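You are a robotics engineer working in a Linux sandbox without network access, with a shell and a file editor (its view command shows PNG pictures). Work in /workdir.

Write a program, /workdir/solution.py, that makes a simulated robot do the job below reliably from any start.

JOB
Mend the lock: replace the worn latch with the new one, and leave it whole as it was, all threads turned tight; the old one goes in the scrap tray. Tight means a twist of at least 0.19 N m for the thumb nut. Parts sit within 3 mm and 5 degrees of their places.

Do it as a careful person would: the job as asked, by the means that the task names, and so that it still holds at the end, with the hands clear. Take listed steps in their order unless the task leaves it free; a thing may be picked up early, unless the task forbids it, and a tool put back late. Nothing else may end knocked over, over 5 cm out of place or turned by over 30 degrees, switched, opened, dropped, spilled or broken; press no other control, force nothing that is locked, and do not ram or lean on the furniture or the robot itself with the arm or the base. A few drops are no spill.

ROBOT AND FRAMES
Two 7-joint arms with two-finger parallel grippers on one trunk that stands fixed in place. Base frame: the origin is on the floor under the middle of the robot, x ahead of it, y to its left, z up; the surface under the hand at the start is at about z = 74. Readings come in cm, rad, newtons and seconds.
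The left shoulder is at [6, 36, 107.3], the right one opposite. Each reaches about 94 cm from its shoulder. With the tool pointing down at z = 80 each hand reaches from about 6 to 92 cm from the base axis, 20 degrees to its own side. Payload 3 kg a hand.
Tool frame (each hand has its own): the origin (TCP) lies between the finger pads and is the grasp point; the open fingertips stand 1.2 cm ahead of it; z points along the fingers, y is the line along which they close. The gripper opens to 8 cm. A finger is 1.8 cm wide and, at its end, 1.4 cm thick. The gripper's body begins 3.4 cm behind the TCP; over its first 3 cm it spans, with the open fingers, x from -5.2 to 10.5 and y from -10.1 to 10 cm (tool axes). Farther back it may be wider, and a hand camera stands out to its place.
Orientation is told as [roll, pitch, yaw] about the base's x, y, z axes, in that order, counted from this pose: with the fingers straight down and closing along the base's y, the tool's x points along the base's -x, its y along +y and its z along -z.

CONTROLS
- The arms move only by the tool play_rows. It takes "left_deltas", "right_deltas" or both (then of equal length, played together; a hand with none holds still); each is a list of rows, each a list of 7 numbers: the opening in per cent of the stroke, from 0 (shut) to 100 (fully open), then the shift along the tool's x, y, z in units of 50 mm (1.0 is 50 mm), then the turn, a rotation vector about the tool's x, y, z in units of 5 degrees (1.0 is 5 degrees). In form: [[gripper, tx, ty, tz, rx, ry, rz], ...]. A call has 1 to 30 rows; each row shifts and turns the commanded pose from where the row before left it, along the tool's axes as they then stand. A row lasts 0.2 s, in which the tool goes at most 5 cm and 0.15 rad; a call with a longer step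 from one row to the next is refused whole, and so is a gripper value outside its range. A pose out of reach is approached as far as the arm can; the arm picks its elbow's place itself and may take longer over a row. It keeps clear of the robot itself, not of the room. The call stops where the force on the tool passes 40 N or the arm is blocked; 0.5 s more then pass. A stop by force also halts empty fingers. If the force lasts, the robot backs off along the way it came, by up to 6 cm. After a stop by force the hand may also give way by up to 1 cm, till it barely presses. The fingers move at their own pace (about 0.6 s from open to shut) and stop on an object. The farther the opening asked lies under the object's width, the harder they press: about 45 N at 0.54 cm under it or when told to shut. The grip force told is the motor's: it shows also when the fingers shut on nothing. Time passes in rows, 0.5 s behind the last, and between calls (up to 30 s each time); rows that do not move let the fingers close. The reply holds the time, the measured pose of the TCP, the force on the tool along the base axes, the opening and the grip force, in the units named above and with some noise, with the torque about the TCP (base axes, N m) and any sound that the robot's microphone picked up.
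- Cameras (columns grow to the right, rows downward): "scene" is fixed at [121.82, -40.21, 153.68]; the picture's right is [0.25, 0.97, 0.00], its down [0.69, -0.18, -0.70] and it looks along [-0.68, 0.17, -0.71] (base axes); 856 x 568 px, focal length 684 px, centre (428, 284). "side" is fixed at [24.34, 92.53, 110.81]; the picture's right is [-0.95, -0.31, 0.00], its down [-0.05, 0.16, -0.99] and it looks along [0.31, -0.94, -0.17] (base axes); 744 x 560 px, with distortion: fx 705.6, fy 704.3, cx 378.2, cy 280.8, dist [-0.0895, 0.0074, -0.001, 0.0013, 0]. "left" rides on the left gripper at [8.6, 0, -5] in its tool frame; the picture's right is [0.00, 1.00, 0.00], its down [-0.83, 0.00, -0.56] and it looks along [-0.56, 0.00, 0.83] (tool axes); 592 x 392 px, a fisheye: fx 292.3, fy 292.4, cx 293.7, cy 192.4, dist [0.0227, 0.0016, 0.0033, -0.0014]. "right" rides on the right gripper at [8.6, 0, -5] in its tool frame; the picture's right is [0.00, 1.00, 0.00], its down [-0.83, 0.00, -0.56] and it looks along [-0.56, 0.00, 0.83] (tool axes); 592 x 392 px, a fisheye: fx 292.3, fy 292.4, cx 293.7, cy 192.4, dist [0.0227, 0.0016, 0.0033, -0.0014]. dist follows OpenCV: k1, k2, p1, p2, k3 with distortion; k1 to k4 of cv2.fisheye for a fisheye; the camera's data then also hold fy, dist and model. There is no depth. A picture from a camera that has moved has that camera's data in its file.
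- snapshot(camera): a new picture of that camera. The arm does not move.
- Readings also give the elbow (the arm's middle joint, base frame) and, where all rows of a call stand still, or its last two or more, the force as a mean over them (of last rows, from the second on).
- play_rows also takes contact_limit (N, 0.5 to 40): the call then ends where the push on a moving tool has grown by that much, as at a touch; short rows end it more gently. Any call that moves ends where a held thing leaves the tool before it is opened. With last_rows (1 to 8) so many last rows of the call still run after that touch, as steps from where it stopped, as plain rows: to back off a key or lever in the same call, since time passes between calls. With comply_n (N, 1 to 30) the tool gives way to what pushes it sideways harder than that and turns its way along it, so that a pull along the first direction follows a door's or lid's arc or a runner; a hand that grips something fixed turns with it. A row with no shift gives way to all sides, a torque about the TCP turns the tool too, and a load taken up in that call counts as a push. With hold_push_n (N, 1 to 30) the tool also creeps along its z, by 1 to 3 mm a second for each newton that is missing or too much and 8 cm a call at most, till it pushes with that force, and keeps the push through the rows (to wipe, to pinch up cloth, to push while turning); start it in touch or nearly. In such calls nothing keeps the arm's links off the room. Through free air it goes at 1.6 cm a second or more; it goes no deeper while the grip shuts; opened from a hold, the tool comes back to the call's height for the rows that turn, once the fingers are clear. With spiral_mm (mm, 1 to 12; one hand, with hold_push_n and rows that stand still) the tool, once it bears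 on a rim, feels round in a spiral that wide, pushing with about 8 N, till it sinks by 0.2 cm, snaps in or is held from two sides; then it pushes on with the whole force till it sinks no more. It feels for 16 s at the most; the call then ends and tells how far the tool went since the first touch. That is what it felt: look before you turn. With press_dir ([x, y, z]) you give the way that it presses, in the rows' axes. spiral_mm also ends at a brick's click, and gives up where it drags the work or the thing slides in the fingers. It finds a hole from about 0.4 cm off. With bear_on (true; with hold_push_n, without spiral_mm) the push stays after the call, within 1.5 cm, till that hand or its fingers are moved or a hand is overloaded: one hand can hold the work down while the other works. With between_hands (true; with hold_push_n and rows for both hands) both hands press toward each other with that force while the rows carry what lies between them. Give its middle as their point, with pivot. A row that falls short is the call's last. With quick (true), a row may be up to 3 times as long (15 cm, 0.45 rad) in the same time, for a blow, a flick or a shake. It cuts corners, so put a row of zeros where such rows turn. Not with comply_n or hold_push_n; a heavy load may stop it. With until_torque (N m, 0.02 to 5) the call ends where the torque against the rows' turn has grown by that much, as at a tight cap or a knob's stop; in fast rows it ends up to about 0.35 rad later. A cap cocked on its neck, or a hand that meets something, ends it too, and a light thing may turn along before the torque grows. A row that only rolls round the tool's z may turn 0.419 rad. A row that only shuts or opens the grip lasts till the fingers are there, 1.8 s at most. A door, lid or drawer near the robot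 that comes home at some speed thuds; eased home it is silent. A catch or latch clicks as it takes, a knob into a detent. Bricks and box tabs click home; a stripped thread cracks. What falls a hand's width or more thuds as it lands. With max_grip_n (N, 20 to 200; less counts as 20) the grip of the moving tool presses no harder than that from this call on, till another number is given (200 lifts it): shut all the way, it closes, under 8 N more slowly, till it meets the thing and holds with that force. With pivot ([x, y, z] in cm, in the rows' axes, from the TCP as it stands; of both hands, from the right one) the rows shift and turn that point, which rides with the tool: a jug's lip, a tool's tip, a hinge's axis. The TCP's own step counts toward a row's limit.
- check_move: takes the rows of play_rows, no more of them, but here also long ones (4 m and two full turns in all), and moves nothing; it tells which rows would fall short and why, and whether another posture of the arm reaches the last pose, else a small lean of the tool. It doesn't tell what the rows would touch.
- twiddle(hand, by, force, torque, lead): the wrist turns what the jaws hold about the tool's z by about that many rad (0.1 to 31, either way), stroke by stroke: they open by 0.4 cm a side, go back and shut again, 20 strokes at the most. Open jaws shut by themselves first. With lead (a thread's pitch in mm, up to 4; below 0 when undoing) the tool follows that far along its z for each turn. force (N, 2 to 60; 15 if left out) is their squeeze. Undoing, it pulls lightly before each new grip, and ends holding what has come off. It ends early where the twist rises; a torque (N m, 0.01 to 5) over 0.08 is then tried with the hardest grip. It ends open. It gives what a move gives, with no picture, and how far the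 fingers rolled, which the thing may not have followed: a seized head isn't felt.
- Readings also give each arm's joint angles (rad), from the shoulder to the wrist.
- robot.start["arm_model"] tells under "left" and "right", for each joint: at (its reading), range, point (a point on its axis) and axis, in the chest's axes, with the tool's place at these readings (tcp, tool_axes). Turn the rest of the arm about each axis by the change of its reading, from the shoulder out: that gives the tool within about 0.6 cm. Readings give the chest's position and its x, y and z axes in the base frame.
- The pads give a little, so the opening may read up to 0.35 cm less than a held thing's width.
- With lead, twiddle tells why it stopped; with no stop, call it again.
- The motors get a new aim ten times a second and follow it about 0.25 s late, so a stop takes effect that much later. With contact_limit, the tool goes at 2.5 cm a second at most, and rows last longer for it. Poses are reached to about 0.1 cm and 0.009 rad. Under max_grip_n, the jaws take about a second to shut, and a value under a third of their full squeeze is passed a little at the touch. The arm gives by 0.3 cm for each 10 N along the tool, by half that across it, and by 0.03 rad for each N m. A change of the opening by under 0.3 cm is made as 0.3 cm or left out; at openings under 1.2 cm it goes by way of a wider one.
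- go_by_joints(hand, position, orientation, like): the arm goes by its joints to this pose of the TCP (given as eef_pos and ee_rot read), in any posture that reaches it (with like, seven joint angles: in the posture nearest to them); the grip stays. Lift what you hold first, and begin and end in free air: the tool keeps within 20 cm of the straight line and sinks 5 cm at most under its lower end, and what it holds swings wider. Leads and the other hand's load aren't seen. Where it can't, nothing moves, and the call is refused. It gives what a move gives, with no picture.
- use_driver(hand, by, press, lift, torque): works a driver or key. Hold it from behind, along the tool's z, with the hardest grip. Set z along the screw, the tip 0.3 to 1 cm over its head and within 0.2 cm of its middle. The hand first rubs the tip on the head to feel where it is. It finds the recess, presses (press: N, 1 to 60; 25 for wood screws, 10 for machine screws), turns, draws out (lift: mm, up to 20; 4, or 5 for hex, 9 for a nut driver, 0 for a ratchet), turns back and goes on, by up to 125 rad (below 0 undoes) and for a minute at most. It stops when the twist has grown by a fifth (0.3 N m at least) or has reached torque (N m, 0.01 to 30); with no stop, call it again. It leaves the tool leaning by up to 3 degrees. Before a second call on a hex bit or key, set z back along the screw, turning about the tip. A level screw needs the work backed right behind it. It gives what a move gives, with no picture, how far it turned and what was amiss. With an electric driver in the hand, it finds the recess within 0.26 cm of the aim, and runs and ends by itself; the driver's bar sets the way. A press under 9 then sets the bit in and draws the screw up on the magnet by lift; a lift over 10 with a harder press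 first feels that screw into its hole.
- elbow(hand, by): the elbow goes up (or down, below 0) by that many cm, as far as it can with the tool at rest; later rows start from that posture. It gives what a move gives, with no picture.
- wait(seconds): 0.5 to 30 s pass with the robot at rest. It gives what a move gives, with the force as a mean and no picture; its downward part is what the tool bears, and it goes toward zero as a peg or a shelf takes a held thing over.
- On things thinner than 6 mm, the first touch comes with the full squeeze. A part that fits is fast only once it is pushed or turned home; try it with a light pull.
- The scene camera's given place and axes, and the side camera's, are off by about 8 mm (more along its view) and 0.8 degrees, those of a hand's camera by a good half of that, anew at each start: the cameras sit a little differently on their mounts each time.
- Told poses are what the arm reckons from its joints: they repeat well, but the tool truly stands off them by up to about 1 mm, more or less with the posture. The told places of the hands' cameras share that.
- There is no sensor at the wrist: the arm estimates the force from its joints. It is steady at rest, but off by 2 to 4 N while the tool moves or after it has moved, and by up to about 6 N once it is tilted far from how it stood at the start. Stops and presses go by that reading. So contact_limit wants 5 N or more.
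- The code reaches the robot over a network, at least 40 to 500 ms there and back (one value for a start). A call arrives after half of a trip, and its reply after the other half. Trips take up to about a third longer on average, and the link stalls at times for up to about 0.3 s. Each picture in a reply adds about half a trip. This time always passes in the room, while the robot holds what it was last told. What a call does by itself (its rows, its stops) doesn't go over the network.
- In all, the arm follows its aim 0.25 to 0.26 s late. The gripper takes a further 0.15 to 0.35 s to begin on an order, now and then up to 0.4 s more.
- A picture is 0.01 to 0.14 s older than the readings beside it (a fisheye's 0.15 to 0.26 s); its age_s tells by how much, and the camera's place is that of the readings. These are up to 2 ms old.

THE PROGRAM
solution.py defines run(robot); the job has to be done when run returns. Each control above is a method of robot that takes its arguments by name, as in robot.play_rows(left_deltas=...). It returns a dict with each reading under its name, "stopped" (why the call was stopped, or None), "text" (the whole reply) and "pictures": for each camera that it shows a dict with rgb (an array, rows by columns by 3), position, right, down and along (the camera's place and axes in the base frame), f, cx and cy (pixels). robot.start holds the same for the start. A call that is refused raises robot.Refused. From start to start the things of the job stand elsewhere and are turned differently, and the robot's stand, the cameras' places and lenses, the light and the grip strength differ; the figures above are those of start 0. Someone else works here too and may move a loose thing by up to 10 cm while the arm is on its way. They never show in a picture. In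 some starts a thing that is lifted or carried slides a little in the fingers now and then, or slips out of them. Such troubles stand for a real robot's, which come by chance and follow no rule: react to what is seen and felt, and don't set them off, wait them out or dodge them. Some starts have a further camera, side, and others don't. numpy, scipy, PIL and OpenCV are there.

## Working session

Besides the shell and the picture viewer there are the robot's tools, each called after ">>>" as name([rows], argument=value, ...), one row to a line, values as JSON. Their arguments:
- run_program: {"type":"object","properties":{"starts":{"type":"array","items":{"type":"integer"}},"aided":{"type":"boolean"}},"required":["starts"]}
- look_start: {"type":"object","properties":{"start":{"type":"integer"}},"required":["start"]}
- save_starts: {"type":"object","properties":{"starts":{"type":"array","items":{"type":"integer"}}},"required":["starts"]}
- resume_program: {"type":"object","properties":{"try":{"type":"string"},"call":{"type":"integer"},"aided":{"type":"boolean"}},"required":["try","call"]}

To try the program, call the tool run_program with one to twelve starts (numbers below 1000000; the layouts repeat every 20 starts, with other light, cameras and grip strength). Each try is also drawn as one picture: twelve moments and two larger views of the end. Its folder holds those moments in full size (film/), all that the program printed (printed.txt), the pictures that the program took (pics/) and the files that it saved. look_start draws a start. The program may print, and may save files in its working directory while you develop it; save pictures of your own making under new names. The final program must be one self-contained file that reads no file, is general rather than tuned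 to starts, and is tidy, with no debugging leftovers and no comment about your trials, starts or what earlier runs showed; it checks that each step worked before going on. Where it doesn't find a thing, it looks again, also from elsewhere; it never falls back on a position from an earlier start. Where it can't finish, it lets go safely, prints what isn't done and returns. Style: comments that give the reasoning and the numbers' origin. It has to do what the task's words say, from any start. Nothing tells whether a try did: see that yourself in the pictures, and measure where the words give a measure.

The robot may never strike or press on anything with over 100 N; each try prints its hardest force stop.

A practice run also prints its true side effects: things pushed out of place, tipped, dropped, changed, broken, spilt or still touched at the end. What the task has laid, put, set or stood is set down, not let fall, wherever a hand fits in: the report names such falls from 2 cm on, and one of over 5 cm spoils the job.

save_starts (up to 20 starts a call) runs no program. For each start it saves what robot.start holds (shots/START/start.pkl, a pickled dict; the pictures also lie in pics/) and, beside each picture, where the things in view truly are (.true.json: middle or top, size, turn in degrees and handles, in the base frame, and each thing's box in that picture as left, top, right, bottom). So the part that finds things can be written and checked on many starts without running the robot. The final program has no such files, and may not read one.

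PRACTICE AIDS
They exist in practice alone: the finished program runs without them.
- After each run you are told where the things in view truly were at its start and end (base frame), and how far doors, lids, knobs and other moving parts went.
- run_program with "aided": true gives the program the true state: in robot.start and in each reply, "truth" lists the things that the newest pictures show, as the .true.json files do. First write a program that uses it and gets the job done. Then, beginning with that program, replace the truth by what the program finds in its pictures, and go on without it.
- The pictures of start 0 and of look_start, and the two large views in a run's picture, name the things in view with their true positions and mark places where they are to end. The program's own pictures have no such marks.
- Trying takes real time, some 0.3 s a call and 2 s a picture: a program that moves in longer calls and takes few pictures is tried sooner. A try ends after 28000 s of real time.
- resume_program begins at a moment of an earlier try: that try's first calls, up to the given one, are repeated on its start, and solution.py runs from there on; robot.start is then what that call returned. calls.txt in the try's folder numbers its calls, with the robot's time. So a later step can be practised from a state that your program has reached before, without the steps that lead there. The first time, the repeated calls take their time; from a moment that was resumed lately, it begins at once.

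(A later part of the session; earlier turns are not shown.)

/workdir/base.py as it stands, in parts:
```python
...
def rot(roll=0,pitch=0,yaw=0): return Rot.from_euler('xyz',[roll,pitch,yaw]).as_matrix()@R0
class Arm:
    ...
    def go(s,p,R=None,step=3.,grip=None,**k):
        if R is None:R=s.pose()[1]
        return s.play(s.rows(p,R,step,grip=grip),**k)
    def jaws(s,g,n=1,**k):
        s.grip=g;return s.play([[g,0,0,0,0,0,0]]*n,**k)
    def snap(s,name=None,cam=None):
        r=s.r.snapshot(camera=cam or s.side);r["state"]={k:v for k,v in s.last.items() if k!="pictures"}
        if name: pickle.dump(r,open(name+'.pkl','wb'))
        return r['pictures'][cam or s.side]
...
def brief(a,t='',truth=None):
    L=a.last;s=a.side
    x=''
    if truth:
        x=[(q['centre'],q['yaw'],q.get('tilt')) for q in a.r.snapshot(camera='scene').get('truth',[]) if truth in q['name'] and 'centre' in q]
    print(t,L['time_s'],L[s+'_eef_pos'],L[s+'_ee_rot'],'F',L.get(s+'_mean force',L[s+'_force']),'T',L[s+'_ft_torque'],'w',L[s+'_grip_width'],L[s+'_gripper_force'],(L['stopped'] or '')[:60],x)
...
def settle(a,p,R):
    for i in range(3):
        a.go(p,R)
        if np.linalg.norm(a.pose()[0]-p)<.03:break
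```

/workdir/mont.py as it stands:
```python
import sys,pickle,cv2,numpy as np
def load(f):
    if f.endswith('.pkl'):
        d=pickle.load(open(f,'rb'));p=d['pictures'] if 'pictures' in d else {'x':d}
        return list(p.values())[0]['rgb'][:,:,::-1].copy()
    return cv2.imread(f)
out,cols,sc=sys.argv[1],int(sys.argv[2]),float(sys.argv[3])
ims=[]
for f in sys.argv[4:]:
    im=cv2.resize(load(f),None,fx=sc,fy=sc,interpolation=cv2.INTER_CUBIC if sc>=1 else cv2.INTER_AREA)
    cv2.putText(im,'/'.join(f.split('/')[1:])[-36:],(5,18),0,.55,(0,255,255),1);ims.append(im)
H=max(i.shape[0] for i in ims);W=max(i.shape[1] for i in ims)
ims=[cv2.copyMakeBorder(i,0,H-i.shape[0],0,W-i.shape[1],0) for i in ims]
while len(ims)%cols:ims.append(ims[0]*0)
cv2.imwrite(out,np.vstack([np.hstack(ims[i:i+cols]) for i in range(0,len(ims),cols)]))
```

```bash
cd /workdir; cut -c1-230 runs/010_start0/printed.txt; tail -1 runs/010_start0/calls.txt
cat > cam.py <<'E'
import numpy as np,cv2,pickle
def loadpic(f,cam=None):
    d=pickle.load(open(f,'rb'));P=d['pictures'];return P[cam] if cam else list(P.values())[0]
def project(pic,X):
    A=np.array([pic['right'],pic['down'],pic['along']]);v=(np.asarray(X,float)-pic['position'])@A.T
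    r=np.hypot(v[...,0],v[...,1])+1e-12;t=np.arctan2(r,v[...,2]);k=pic['dist'];t2=t*t
    d=t*(1+t2*(k[0]+t2*(k[1]+t2*(k[2]+t2*k[3]))))/r
    return np.stack([pic['cx']+pic['f']*d*v[...,0],pic['cy']+pic['fy']*d*v[...,1]],-1)
def ortho(pic,c,z,half=(7,10),res=50):
    xs=c[0]+np.arange(-half[0]*res,half[0]*res+1)/res;ys=c[1]+np.arange(-half[1]*res,half[1]*res+1)/res
    X,Y=np.meshgrid(xs,ys,indexing='ij');uv=project(pic,np.stack([X,Y,X*0+z],-1)).astype(np.float32)
    return cv2.remap(pic['rgb'][:,:,::-1].copy(),uv[...,0],uv[...,1],cv2.INTER_CUBIC)
def grid(im,half,res):
    im=im.copy()
    for i in range(-int(half[0]),int(half[0])+1):
        for j in range(-int(half[1]),int(half[1])+1):
            cv2.circle(im,(int((j+half[1])*res),int((i+half[0])*res)),2 if (i%5 or j%5) else 4,(255,255,0),-1)
    return im
E
python3 -c "
from cam import *
R='runs/010_start0/'
ims=[grid(ortho(loadpic(R+n+'.pkl'),(64,-21),z,(7,10),45),(7,10),45) for n in ('c0','c1') for z in (78.3,80.0)]
cv2.imwrite('v/m1.png',np.vstack([np.hstack(ims[:2]),np.hstack(ims[2:])]))"
```

```text
start 8.6 [63.59, -17.59, 79.7] [0.002, -0.004, -0.605] F [0.8, 0.3, 0.7] T [-0.1, 0.14, -0.05] w 3.6 0.0  [([63.6, -17.6, 79.2], -90.0, 0), ([60.2, -27.0, 79.2], -90.0, 0)]
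 break 11.5 [63.6, -17.56, 79.74] [0.002, -0.003, -0.405] F [3.0, 3.5, 0.7] T [-0.05, 0.11, -0.14] w 2.52 44.8  [([63.6, -17.6, 79.2], -78.0, 0), ([60.2, -27.0, 79.2], -90.0, 0)]
 break 13.1 [63.6, -17.56, 79.74] [0.002, -0.003, -0.206] F [1.3, 3.7, -0.4] T [-0.16, 0.13, -0.07] w 2.52 44.6  [([63.6, -17.6, 79.2], -67.0, 0), ([60.2, -27.0, 79.2], -90.0, 0)]
 break 14.8 [63.6, -17.57, 79.75] [0.002, -0.004, -0.009] F [2.3, 3.3, -0.1] T [-0.15, 0.23, -0.06] w 2.52 45.7  [([63.6, -17.6, 79.2], -56.0, 0), ([60.2, -27.0, 79.2], -90.0, 0)]
turn 17.9 [63.67, -17.59, 79.82] [0.002, 0.002, -2.681] F [6.39, 4.23, -2.52] T [-0.23, 0.04, -0.1] w 2.51 44.7  [([63.6, -17.6, 79.3], 151.0, 0), ([60.2, -27.0, 79.2], -90.0, 0)]
turn 29.7 [63.62, -17.62, 79.93] [0.002, -0.002, -2.691] F [1.29, 0.96, -1.04] T [-0.22, 0.01, 0.05] w 2.5 45.2  [([63.6, -17.6, 79.3], 33.0, 0), ([60.2, -27.0, 79.2], -90.0, 0)]
turn 41.5 [63.64, -17.59, 80.02] [0.0, 0.005, -2.693] F [1.76, 2.4, -0.52] T [-0.32, 0.15, -0.05] w 2.47 44.5  
turn 53.0 [63.67, -17.58, 80.18] [0.002, 0.004, -2.681] F [6.13, 5.01, -2.21] T [-0.25, 0.26, 0.01] w 2.47 45.0  
turn 63.8 [63.65, -17.58, 80.23] [0.0, 0.005, -2.684] F [6.25, 3.63, 0.45] T [-0.28, 0.16, -0.04] w 2.47 45.1  
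turn 75.5 [63.59, -17.62, 80.33] [0.002, 0.002, -2.69] F [1.37, 1.6, -0.05] T [-0.19, 0.0, -0.14] w 2.47 45.1  
turn 87.5 [63.63, -17.62, 80.46] [0.0, 0.004, -2.686] F [1.12, 1.35, -1.09] T [-0.19, 0.03, -0.06] w 2.47 44.6  
turn 98.3 [63.65, -17.59, 80.54] [0.002, 0.004, -2.686] F [5.9, 2.32, 0.15] T [-0.01, 0.23, 0.0] w 2.47 44.8  
pull 99.6 [63.65, -17.59, 80.54] [0.002, 0.002, -2.686] F [7.8, 3.25, -4.58] T [-0.03, 0.22, -0.01] w 2.47 45.3  
turn 111.2 [63.61, -17.6, 80.76] [0.003, 0.0, -2.693] F [0.84, 0.42, 0.58] T [-0.15, 0.13, -0.1] w 2.47 44.5  
pull 112.4 [63.59, -17.6, 80.98] [0.003, 0.0, -2.695] F [1.11, 0.85, 1.1] T [-0.18, 0.22, -0.04] w 2.47 45.7  
off 113.9 [63.56, -17.66, 84.98] [0.001, 0.0, -2.685] F [0.8, 0.9, 0.1] T [-0.19, 0.11, -0.08] w 2.47 44.5  [([63.6, -17.6, 84.1], -78.0, 0), ([60.2, -27.0, 79.2], -90.0, 0)]
STOP stopped in row 6 (right hand): the force on the tool changed by as much as was asked; the commanded pose now lies on the row's line, as far along as the tool got
set 124.7 [50.03, -24.01, 75.76] [-0.004, 0.002, -0.007] F [0.6, 0.5, 0.0] T [-0.36, 0.11, -0.12] w 2.47 45.0 stopped in row 6 (right hand): the force on the tool changed 
start 134.4 [60.16, -26.92, 79.85] [-0.002, 0.0, -0.594] F [0.7, 1.2, -0.1] T [-0.22, 0.03, -0.04] w 3.58 0.1  [([50.0, -24.0, 74.9], 75.0, 0), ([60.2, -27.0, 79.2], -90.0, 0)]
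 break 137.3 [60.15, -26.96, 79.84] [-0.002, 0.0, -0.4] F [1.0, -0.3, 0.4] T [-0.18, 0.2, 0.0] w 2.52 44.9  [([50.0, -24.0, 74.9], 75.0, 0), ([60.2, -27.0, 79.2], -79.0, 0)]
 break 139.0 [60.14, -26.97, 79.84] [-0.002, 0.0, -0.199] F [1.1, 0.1, 0.9] T [-0.22, 0.17, -0.02] w 2.52 45.9  [([50.0, -24.0, 74.9], 75.0, 0), ([60.2, -27.0, 79.2], -67.0, 0)]
 break 140.6 [60.16, -26.96, 79.81] [-0.002, 0.0, 0.002] F [0.3, 0.4, 3.1] T [-0.17, 0.29, -0.01] w 2.52 44.7  [([50.0, -24.0, 74.9], 75.0, 0), ([60.2, -27.0, 79.2], -56.0, 0)]
turn 143.7 [60.3, -26.97, 79.9] [0.004, -0.006, -2.675] F [3.67, -0.85, -3.73] T [-0.25, -0.01, -0.08] w 2.52 45.4  [([50.0, -24.0, 74.9], 75.0, 0), ([60.2, -27.0, 79.3], 151.0, 0)]
turn 154.9 [60.23, -26.99, 79.94] [0.002, -0.003, -2.675] F [3.82, -0.26, -4.42] T [-0.19, 0.11, -0.15] w 2.51 44.7  [([50.0, -24.0, 74.9], 75.0, 0), ([60.2, -27.0, 79.3], 33.0, 0)]
turn 166.8 [60.22, -27.01, 80.06] [0.0, -0.004, -2.68] F [1.43, 2.17, -3.32] T [-0.43, 0.11, -0.1] w 2.5 45.1  
turn 178.6 [60.23, -27.01, 80.23] [0.004, -0.003, -2.681] F [-0.01, -0.15, -2.74] T [-0.15, 0.11, 0.01] w 2.47 45.1  
turn 189.6 [60.33, -26.95, 80.25] [0.004, -0.003, -2.677] F [3.58, -0.65, -2.65] T [0.06, -0.06, -0.05] w 2.47 45.5  
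turn 199.7 [60.26, -26.99, 80.43] [0.004, 0.0, -2.678] F [3.46, 0.22, -3.54] T [-0.21, 0.11, -0.14] w 2.47 45.1  
turn 210.8 [60.22, -27.01, 80.51] [0.002, -0.002, -2.682] F [0.62, 0.28, -3.54] T [-0.18, 0.07, -0.12] w 2.47 45.5  
turn 222.6 [60.24, -27.0, 80.62] [0.004, -0.002, -2.679] F [3.03, 0.47, -5.33] T [-0.15, 0.1, -0.2] w 2.47 45.6  
pull 223.8 [60.24, -27.0, 80.62] [0.004, -0.002, -2.679] F [4.92, 1.08, -10.6] T [-0.13, 0.09, -0.22] w 2.47 45.0  
turn 237.3 [60.22, -27.01, 80.77] [-0.002, 0.002, -2.683] F [0.81, 0.11, 0.04] T [-0.11, 0.18, -0.04] w 2.47 45.1  
pull 238.5 [60.23, -26.96, 81.03] [-0.002, 0.002, -2.683] F [0.2, 0.21, -0.43] T [-0.14, 0.22, -0.08] w 2.47 45.2  
off 240.0 [60.15, -26.96, 85.03] [-0.002, 0.002, -2.683] F [0.9, -0.8, -1.6] T [-0.07, 0.11, -0.17] w 2.47 45.3  [([50.0, -24.0, 74.9], 75.0, 0), ([60.1, -26.9, 84.1], -78.0, 0)]
STOP stopped in row 6 (right hand): the force on the tool changed by as much as was asked; the commanded pose now lies on the row's line, as far along as the tool got
set 250.4 [50.01, -32.95, 75.81] [0.002, 0.002, -0.007] F [1.6, 0.4, 0.2] T [-0.17, 0.24, -0.13] w 2.47 45.2 stopped in row 6 (right hand): the force on the tool changed 
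160 260.1 s snapshot
```

View /workdir/v/m1.png

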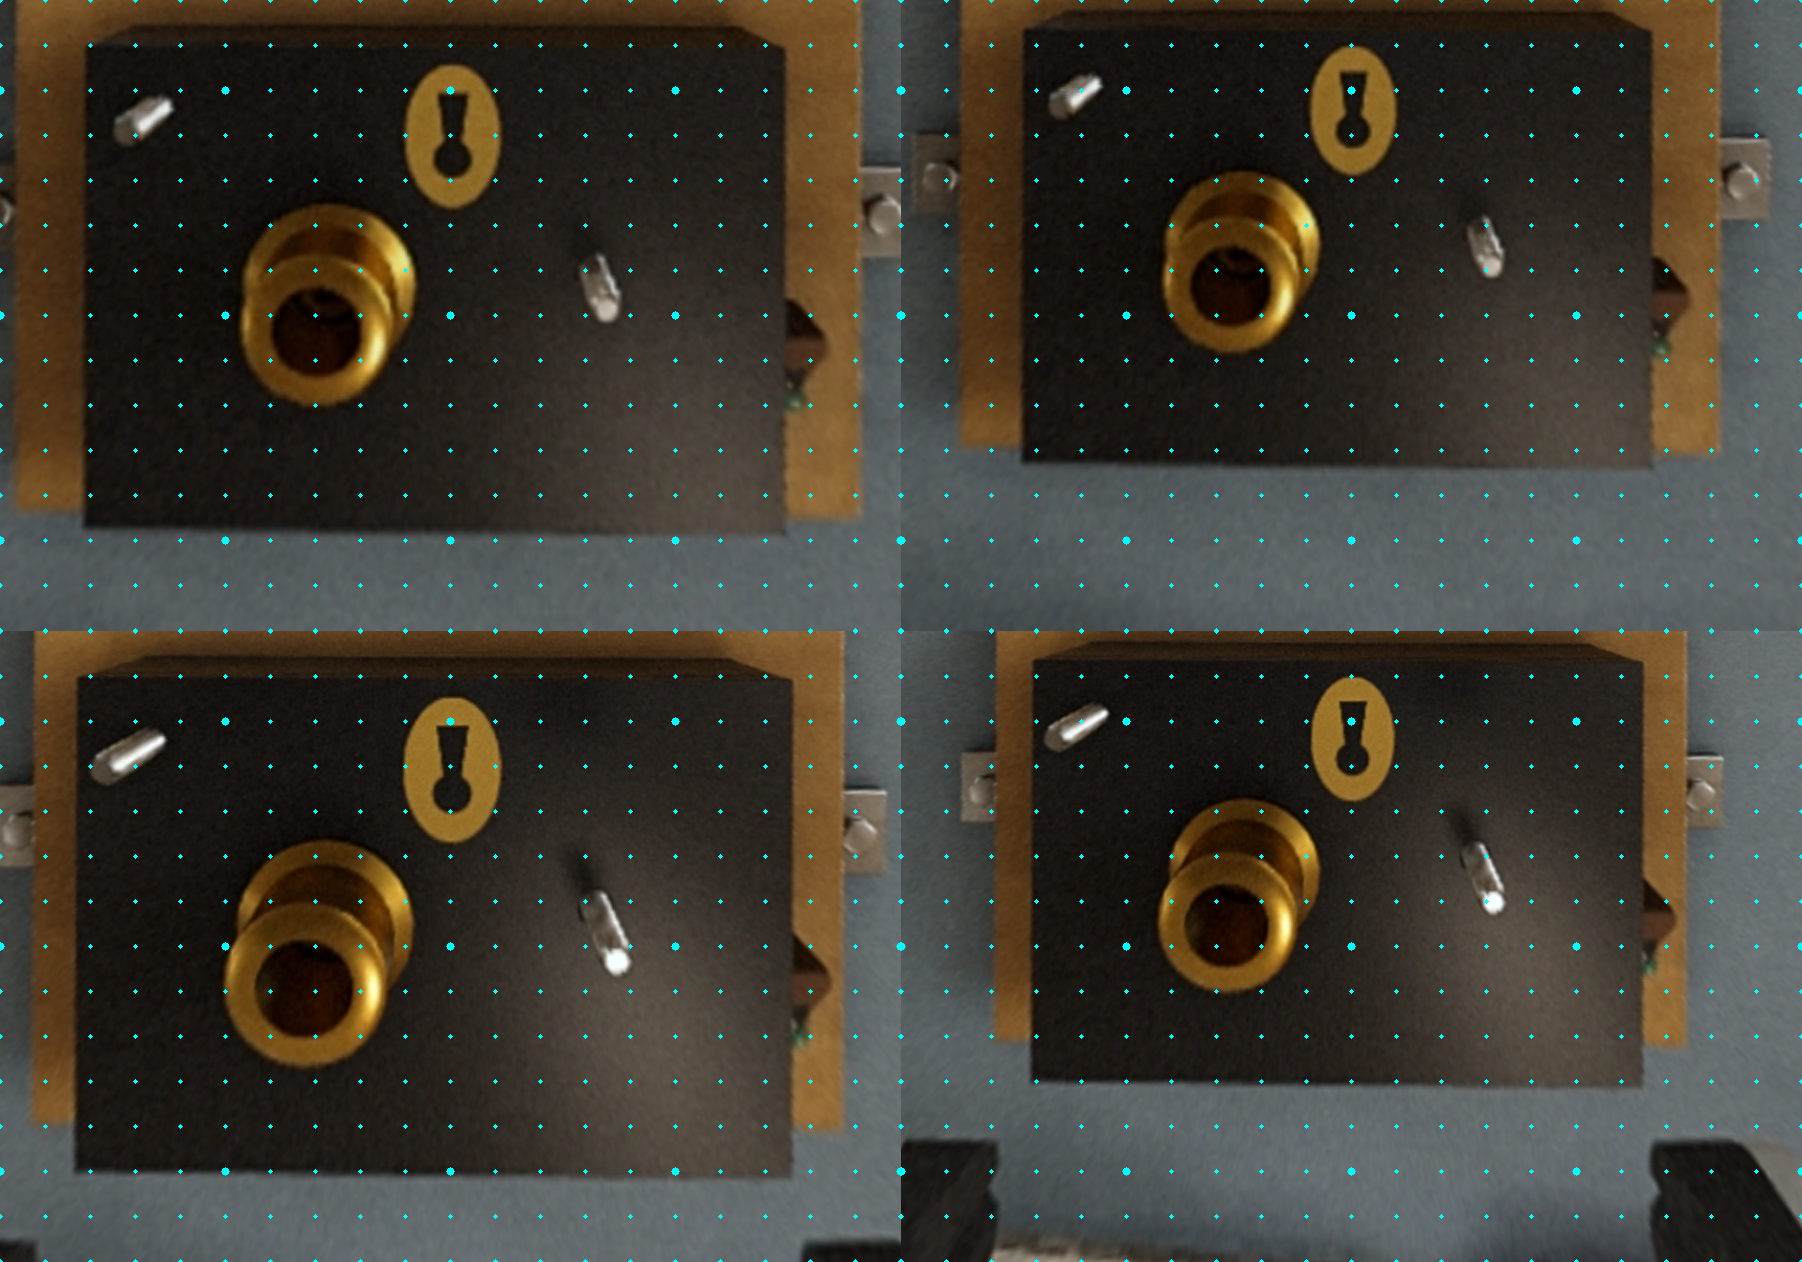

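```bash
cd /workdir; cat base.py > solution.py; cat >> solution.py <<'E'
def run(robot):
    a=Arm(robot,'right');a.grip=60
    a.go([64,-23.3,84],rot());settle(a,[64,-23.3,81],rot());a.go([64,-23.3,79.9],step=.3,contact_limit=6);brief(a,'at');a.snap('c0')
    a.jaws(0,max_grip_n=200);brief(a,'grip','cover');a.snap('c1')
    a.go([64,-23.3,82],step=.2,contact_limit=15);brief(a,'lift','cover')
    a.go([64,-23.3,86],step=1);a.last=robot.wait(seconds=.5);brief(a,'up','cover');a.snap('c2')
    a.go([67,-47.8,86],step=2);a.go([67,-47.8,78]);brief(a,'over','cover');a.snap('c3')
    a.go([67,-47.8,76],step=.2,contact_limit=6);brief(a,'down','cover');a.jaws(70);a.go([67,-47.8,88]);a.snap('c4');brief(a,'left','cover')
    a.grip=100
    a.go([66,-21,90],rot());a.snap('d0');a.go([69,-19,84],rot());a.snap('d1');a.go([66,-15,83],rot(yaw=1.57));a.snap('d2');a.go([66,-21,83],rot(yaw=-1.5));a.snap('d3')
    a.go([66,-14,82],rot(yaw=-1.5));a.snap('d4');a.go([64,-19,85],rot(yaw=1));a.go([62,-19,84],rot(yaw=3.14));a.snap('d5');a.go([64,-19,85],rot(yaw=1.57))
E
```

```text
(no output)
```

>>> resume_program(try="runs/010_start0", call=159, aided=true)

```text
start 0: the program ran to its end; ended at 313 s after 39 calls; force stops 0; side effects: none; picture: runs/011_start0/film.png
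truly, at the start (base frame, cm): new latch middle [52.2, -5.3, 74.8], turned 44.0 degrees; lock cover middle [64.0, -21.0, 79.0], turned -90.0 degrees; thumb nut middle [63.6, -17.6, 79.2], turned -90.0 degrees; thumb nut middle [60.2, -27.0, 79.2], turned -90.0 degrees; worn latch middle [66.2, -17.8, 77.0], turned -90.0 degrees; lock scrap top [86.0, -8.7, 74.4], turned -100.0 degrees; cover rest middle [67.0, -45.5, 74.6], turned -90.0 degrees; leaflet middle [88.0, -41.2, 87.3], turned -95.0 degrees
truly, at the end (base frame, cm): new latch middle [52.2, -5.3, 74.8], turned 44.0 degrees; lock cover middle [67.0, -45.6, 76.2], turned -90.0 degrees; thumb nut middle [50.0, -24.0, 74.9], turned 75.0 degrees; thumb nut middle [50.0, -33.0, 74.9], turned 75.0 degrees; worn latch middle [66.2, -17.8, 77.0], turned -90.0 degrees; lock scrap top [86.0, -8.7, 74.4], turned -100.0 degrees; scrap tray middle [86.0, -8.7, 75.5], turned -100.0 degrees; cover rest middle [67.0, -45.5, 74.6], turned -90.0 degrees; leaflet middle [88.0, -41.2, 87.3], turned -95.0 degrees
at 267.4 [63.97, -23.22, 79.84] [-0.002, -0.002, -0.004] F [1.0, 0.7, -0.3] T [-0.15, 0.23, -0.15] w 4.8 0.0  
grip 268.9 [63.97, -23.22, 79.86] [-0.002, -0.002, -0.004] F [0.9, 0.92, -0.13] T [0.1, 0.27, -0.04] w 2.88 45.1  [([64.0, -21.0, 79.0], -90.0, 0), ([67.0, -45.5, 74.6], -90.0, 0)]
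lift 272.2 [63.99, -23.39, 81.91] [0.002, -0.002, -0.005] F [0.4, 0.1, -4.0] T [-0.2, -0.01, -0.03] w 2.88 45.3  [([64.0, -21.2, 81.0], -90.0, 0), ([67.0, -45.5, 74.6], -90.0, 0)]
up 275.2 [63.95, -23.27, 85.99] [0.002, -0.002, -0.003] F [1.73, 1.25, -2.88] T [-0.35, 0.25, -0.11] w 2.88 44.6  [([64.0, -21.1, 85.1], -90.0, 0), ([67.0, -45.5, 74.6], -90.0, 0)]
over 280.2 [67.06, -47.94, 78.05] [0.002, -0.004, -0.003] F [0.2, 0.7, -2.2] T [-0.35, -0.04, 0.0] w 2.88 45.2  [([67.0, -45.7, 77.1], -90.0, 0), ([67.0, -45.5, 74.6], -90.0, 0)]
STOP stopped in row 8 (right hand): the force on the tool changed by as much as was asked; the commanded pose now lies on the row's line, as far along as the tool got
down 282.9 [66.97, -47.82, 77.08] [0.0, -0.004, -0.003] F [1.3, -0.1, -1.5] T [-0.23, 0.2, -0.12] w 2.88 45.3 stopped in row 8 (right hand): the force on the tool changed [([67.0, -45.6, 76.2], -90.0, 0), ([67.0, -45.5, 74.6], -90.0, 0)]
left 286.1 [67.05, -47.81, 87.96] [0.003, 0.002, -0.004] F [0.7, 0.8, 0.3] T [-0.23, 0.18, -0.18] w 5.58 0.0  [([67.0, -45.6, 76.2], -90.0, 0), ([67.0, -45.5, 74.6], -90.0, 0)]
```

```bash
cd /workdir; R=runs/011_start0; cut -c1-250 $R/printed.txt; tail -1 $R/calls.txt;  python3 mont.py v/m1.png 3 1.05 $R/c{0,1,2,3,4}.pkl; python3 mont.py v/m2.png 2 1.6 $R/d{0,1,2,3,4,5}.pkl
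```

```text
at 267.4 [63.97, -23.22, 79.84] [-0.002, -0.002, -0.004] F [1.0, 0.7, -0.3] T [-0.15, 0.23, -0.15] w 4.8 0.0  
grip 268.9 [63.97, -23.22, 79.86] [-0.002, -0.002, -0.004] F [0.9, 0.92, -0.13] T [0.1, 0.27, -0.04] w 2.88 45.1  [([64.0, -21.0, 79.0], -90.0, 0), ([67.0, -45.5, 74.6], -90.0, 0)]
lift 272.2 [63.99, -23.39, 81.91] [0.002, -0.002, -0.005] F [0.4, 0.1, -4.0] T [-0.2, -0.01, -0.03] w 2.88 45.3  [([64.0, -21.2, 81.0], -90.0, 0), ([67.0, -45.5, 74.6], -90.0, 0)]
up 275.2 [63.95, -23.27, 85.99] [0.002, -0.002, -0.003] F [1.73, 1.25, -2.88] T [-0.35, 0.25, -0.11] w 2.88 44.6  [([64.0, -21.1, 85.1], -90.0, 0), ([67.0, -45.5, 74.6], -90.0, 0)]
over 280.2 [67.06, -47.94, 78.05] [0.002, -0.004, -0.003] F [0.2, 0.7, -2.2] T [-0.35, -0.04, 0.0] w 2.88 45.2  [([67.0, -45.7, 77.1], -90.0, 0), ([67.0, -45.5, 74.6], -90.0, 0)]
STOP stopped in row 8 (right hand): the force on the tool changed by as much as was asked; the commanded pose now lies on the row's line, as far along as the tool got
down 282.9 [66.97, -47.82, 77.08] [0.0, -0.004, -0.003] F [1.3, -0.1, -1.5] T [-0.23, 0.2, -0.12] w 2.88 45.3 stopped in row 8 (right hand): the force on the tool changed [([67.0, -45.6, 76.2], -90.0, 0), ([67.0, -45.5, 74.6], -90.0, 0)]
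left 286.1 [67.05, -47.81, 87.96] [0.003, 0.002, -0.004] F [0.7, 0.8, 0.3] T [-0.23, 0.18, -0.18] w 5.58 0.0  [([67.0, -45.6, 76.2], -90.0, 0), ([67.0, -45.5, 74.6], -90.0, 0)]
198 313.4 s play_rows
```

View /workdir/v/m1.png

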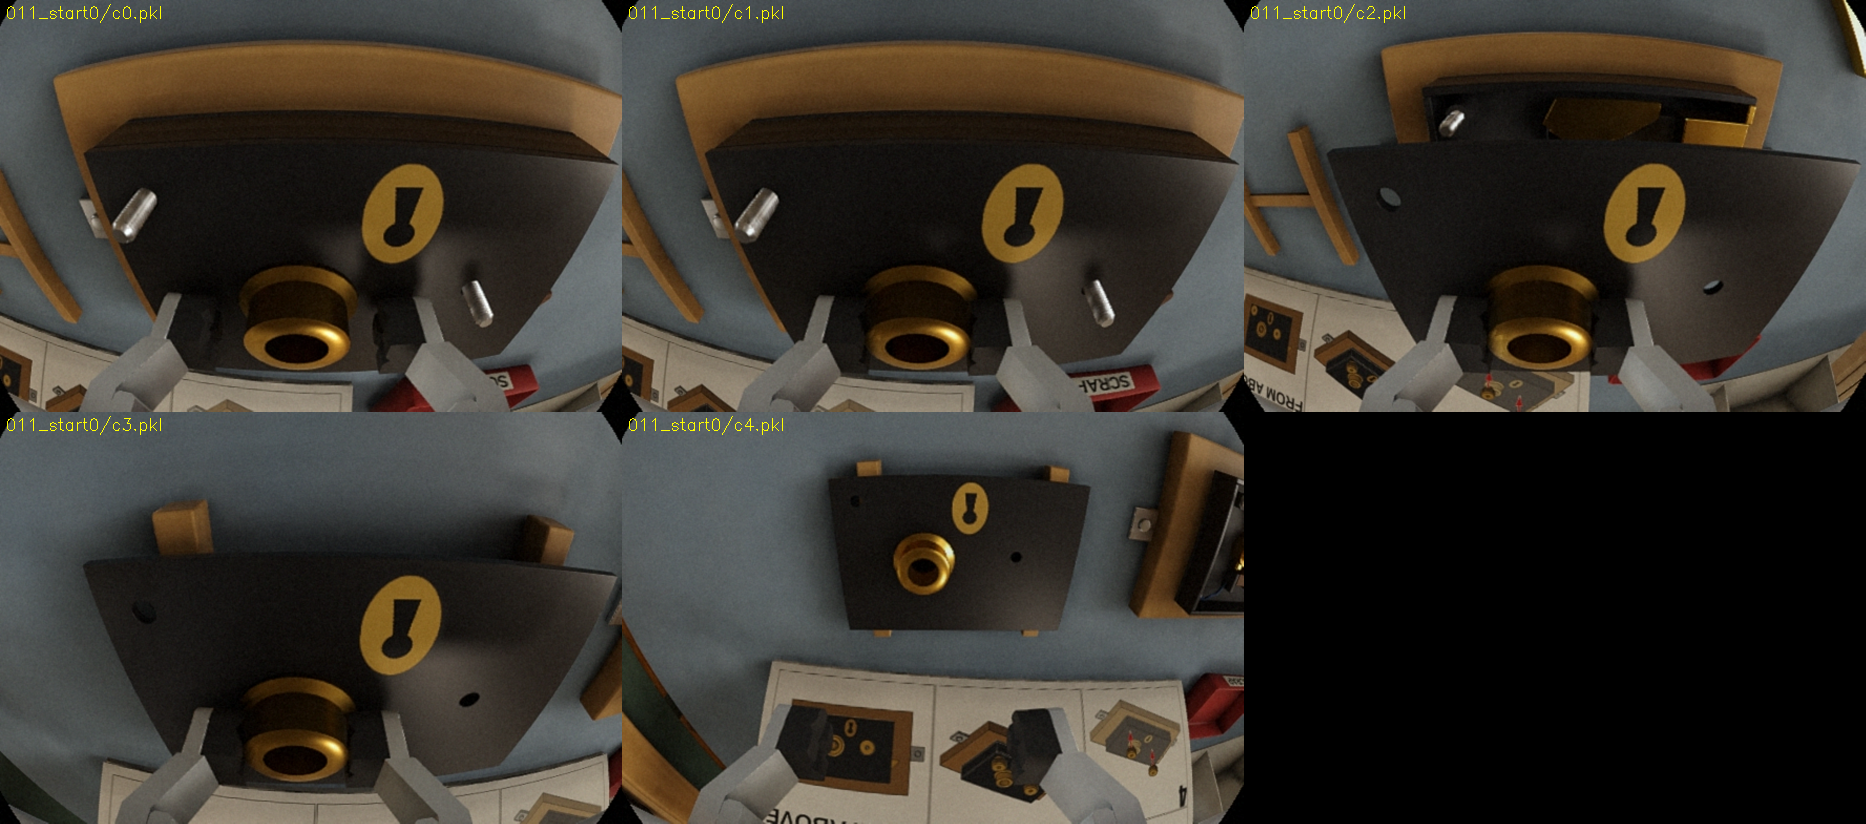

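View /workdir/v/m2.png

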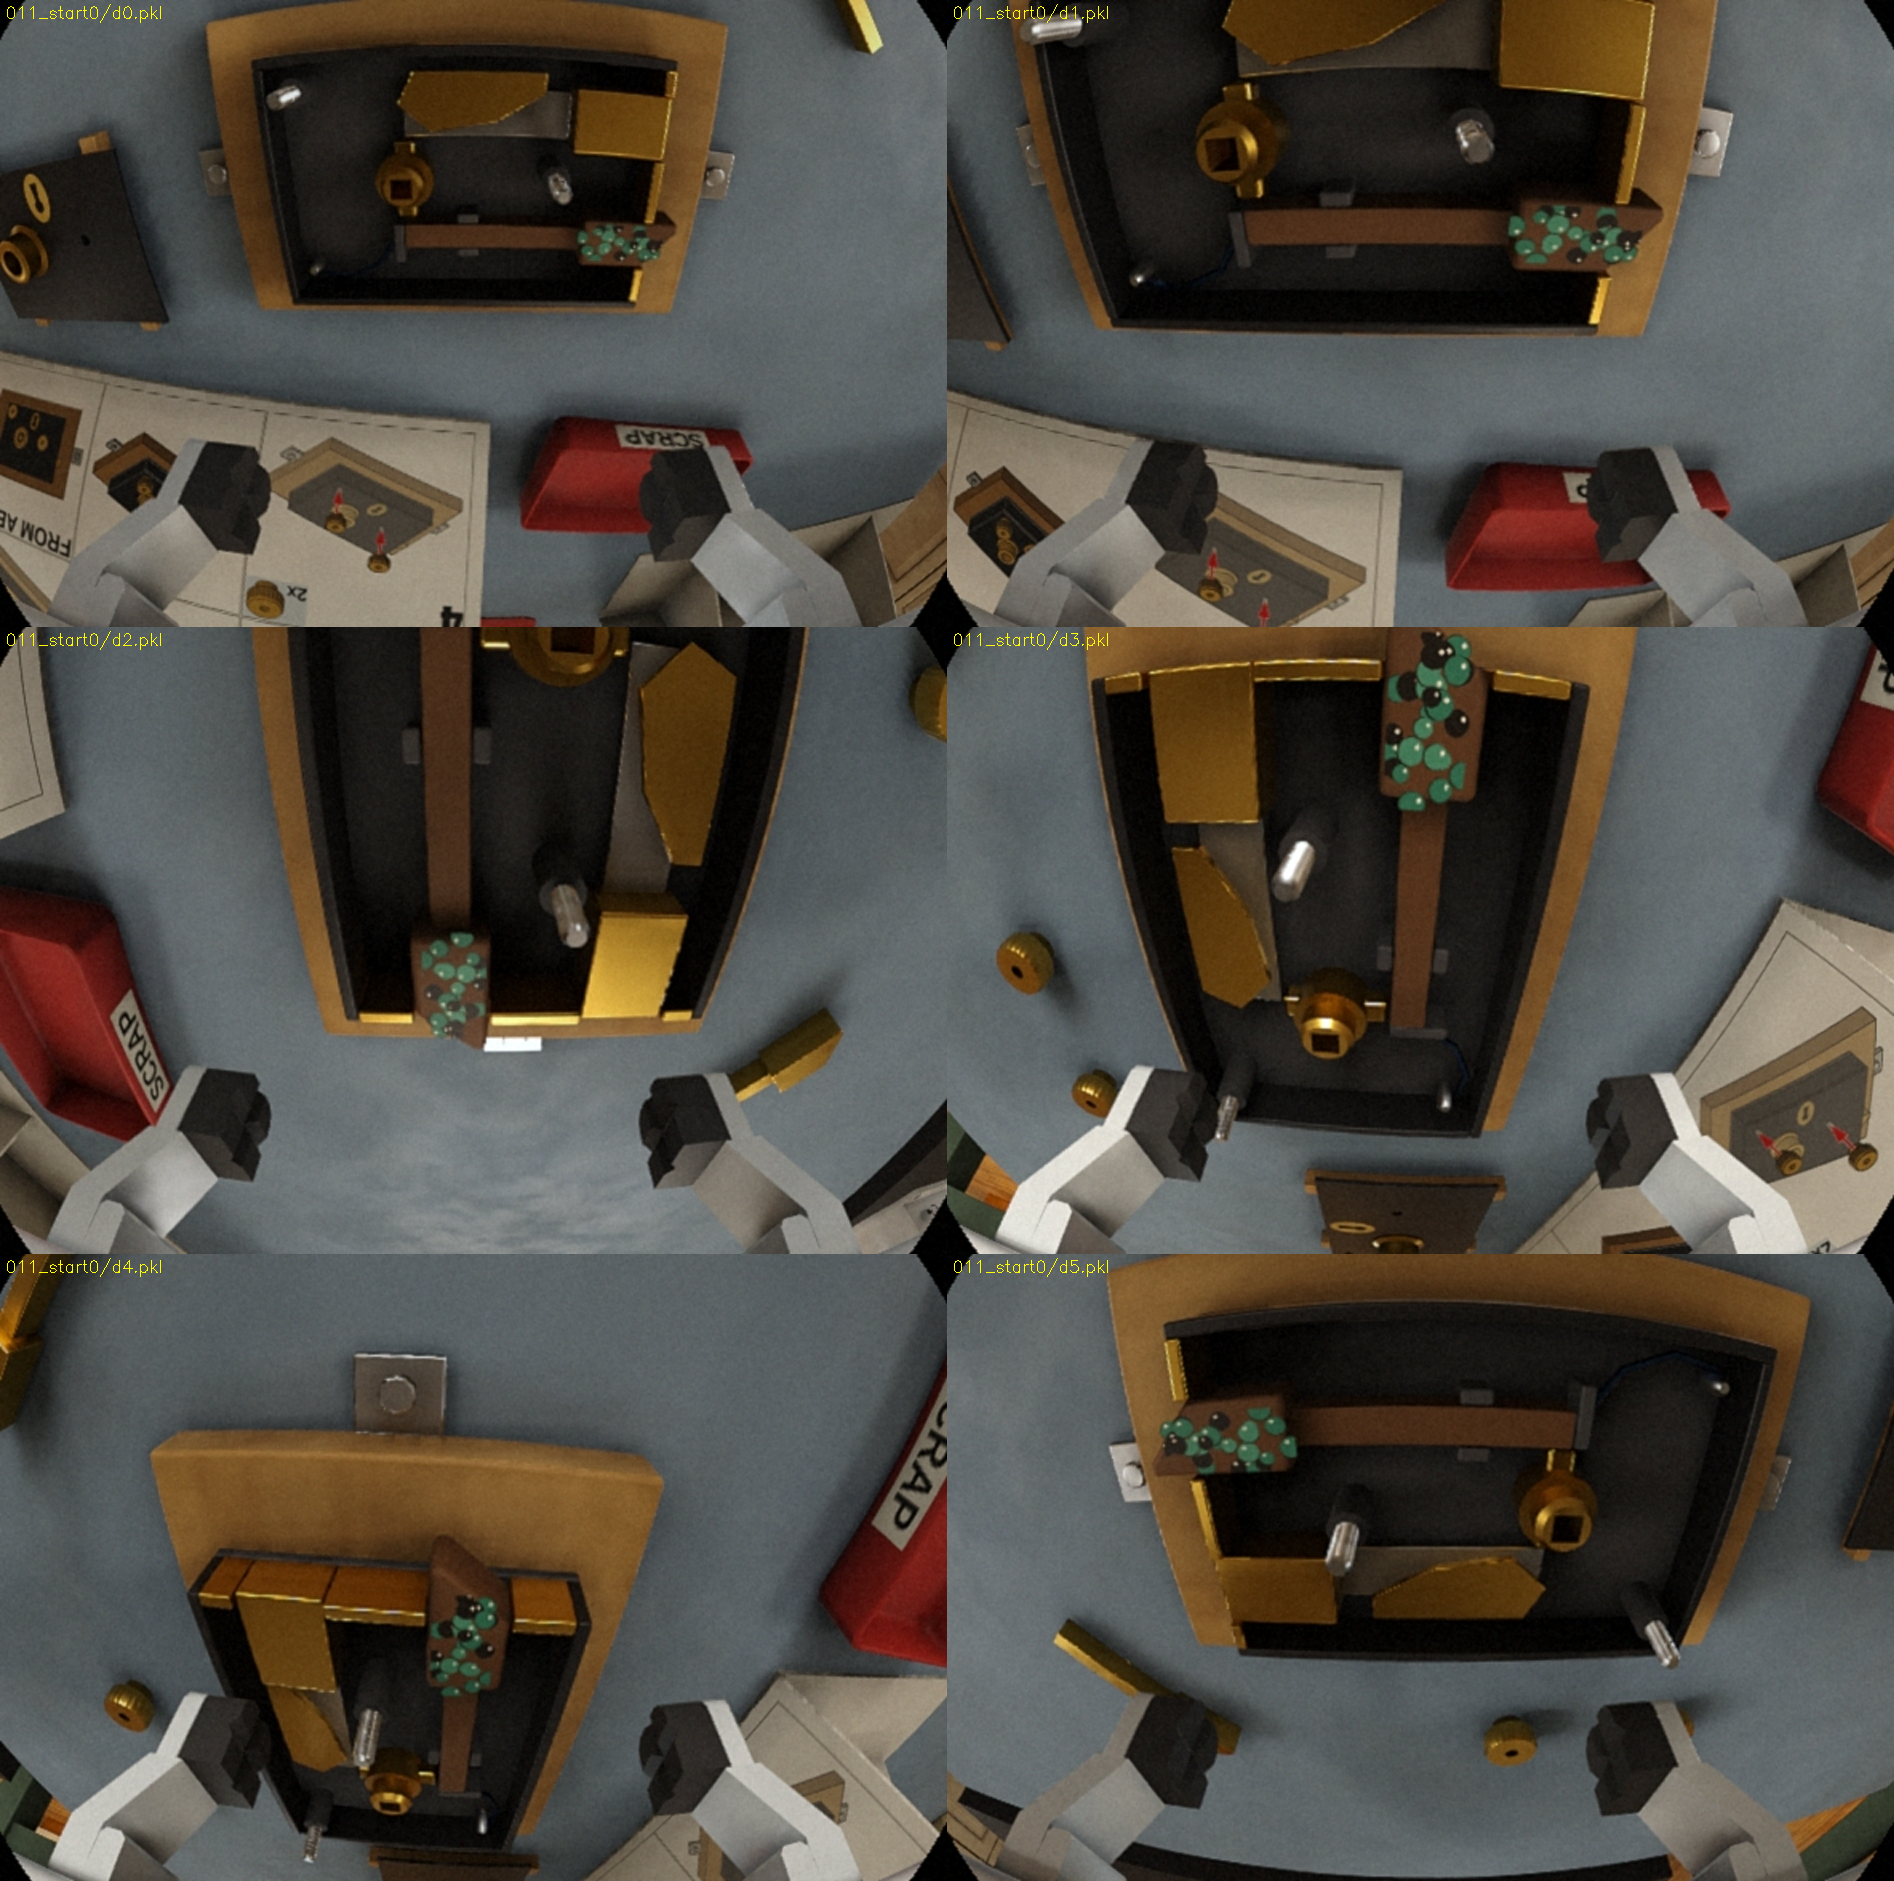

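```bash
cd /workdir; python3 -c "
import pickle,cv2,numpy as np
ims=[]
for s in range(20):
    d=pickle.load(open(f'shots/{s}/start.pkl','rb'))
    im=cv2.resize(d['pictures']['left' if s%2 else 'right']['rgb'][:,:,::-1],(474,314),interpolation=cv2.INTER_AREA).copy()
    cv2.putText(im,str(s),(10,30),0,1,(0,255,255),2);ims.append(im)
    print(s,[(round(p['f'],1),round(p['cx'],1),round(p['cy'],1)) for c,p in d['pictures'].items() if c in('left','right')],end=';')
cv2.imwrite('v/m1.png',np.vstack([np.hstack(ims[i*4:i*4+4]) for i in range(5)]))
"
```

```text
0 [(292.3, 293.7, 192.4), (292.3, 293.7, 192.4)];1 [(292.3, 293.7, 192.4), (292.3, 293.7, 192.4)];2 [(292.3, 293.7, 192.4), (292.3, 293.7, 192.4)];3 [(292.3, 293.7, 192.4), (292.3, 293.7, 192.4)];4 [(292.3, 293.7, 192.4), (292.3, 293.7, 192.4)];5 [(292.3, 293.7, 192.4), (292.3, 293.7, 192.4)];6 [(292.3, 293.7, 192.4), (292.3, 293.7, 192.4)];7 [(292.3, 293.7, 192.4), (292.3, 293.7, 192.4)];8 [(292.3, 293.7, 192.4), (292.3, 293.7, 192.4)];9 [(292.3, 293.7, 192.4), (292.3, 293.7, 192.4)];10 [(292.3, 293.7, 192.4), (292.3, 293.7, 192.4)];11 [(292.3, 293.7, 192.4), (292.3, 293.7, 192.4)];12 [(292.3, 293.7, 192.4), (292.3, 293.7, 192.4)];13 [(292.3, 293.7, 192.4), (292.3, 293.7, 192.4)];14 [(292.3, 293.7, 192.4), (292.3, 293.7, 192.4)];15 [(292.3, 293.7, 192.4), (292.3, 293.7, 192.4)];16 [(292.3, 293.7, 192.4), (292.3, 293.7, 192.4)];17 [(292.3, 293.7, 192.4), (292.3, 293.7, 192.4)];18 [(292.3, 293.7, 192.4), (292.3, 293.7, 192.4)];19 [(292.3, 293.7, 192.4), (292.3, 293.7, 192.4)];
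```

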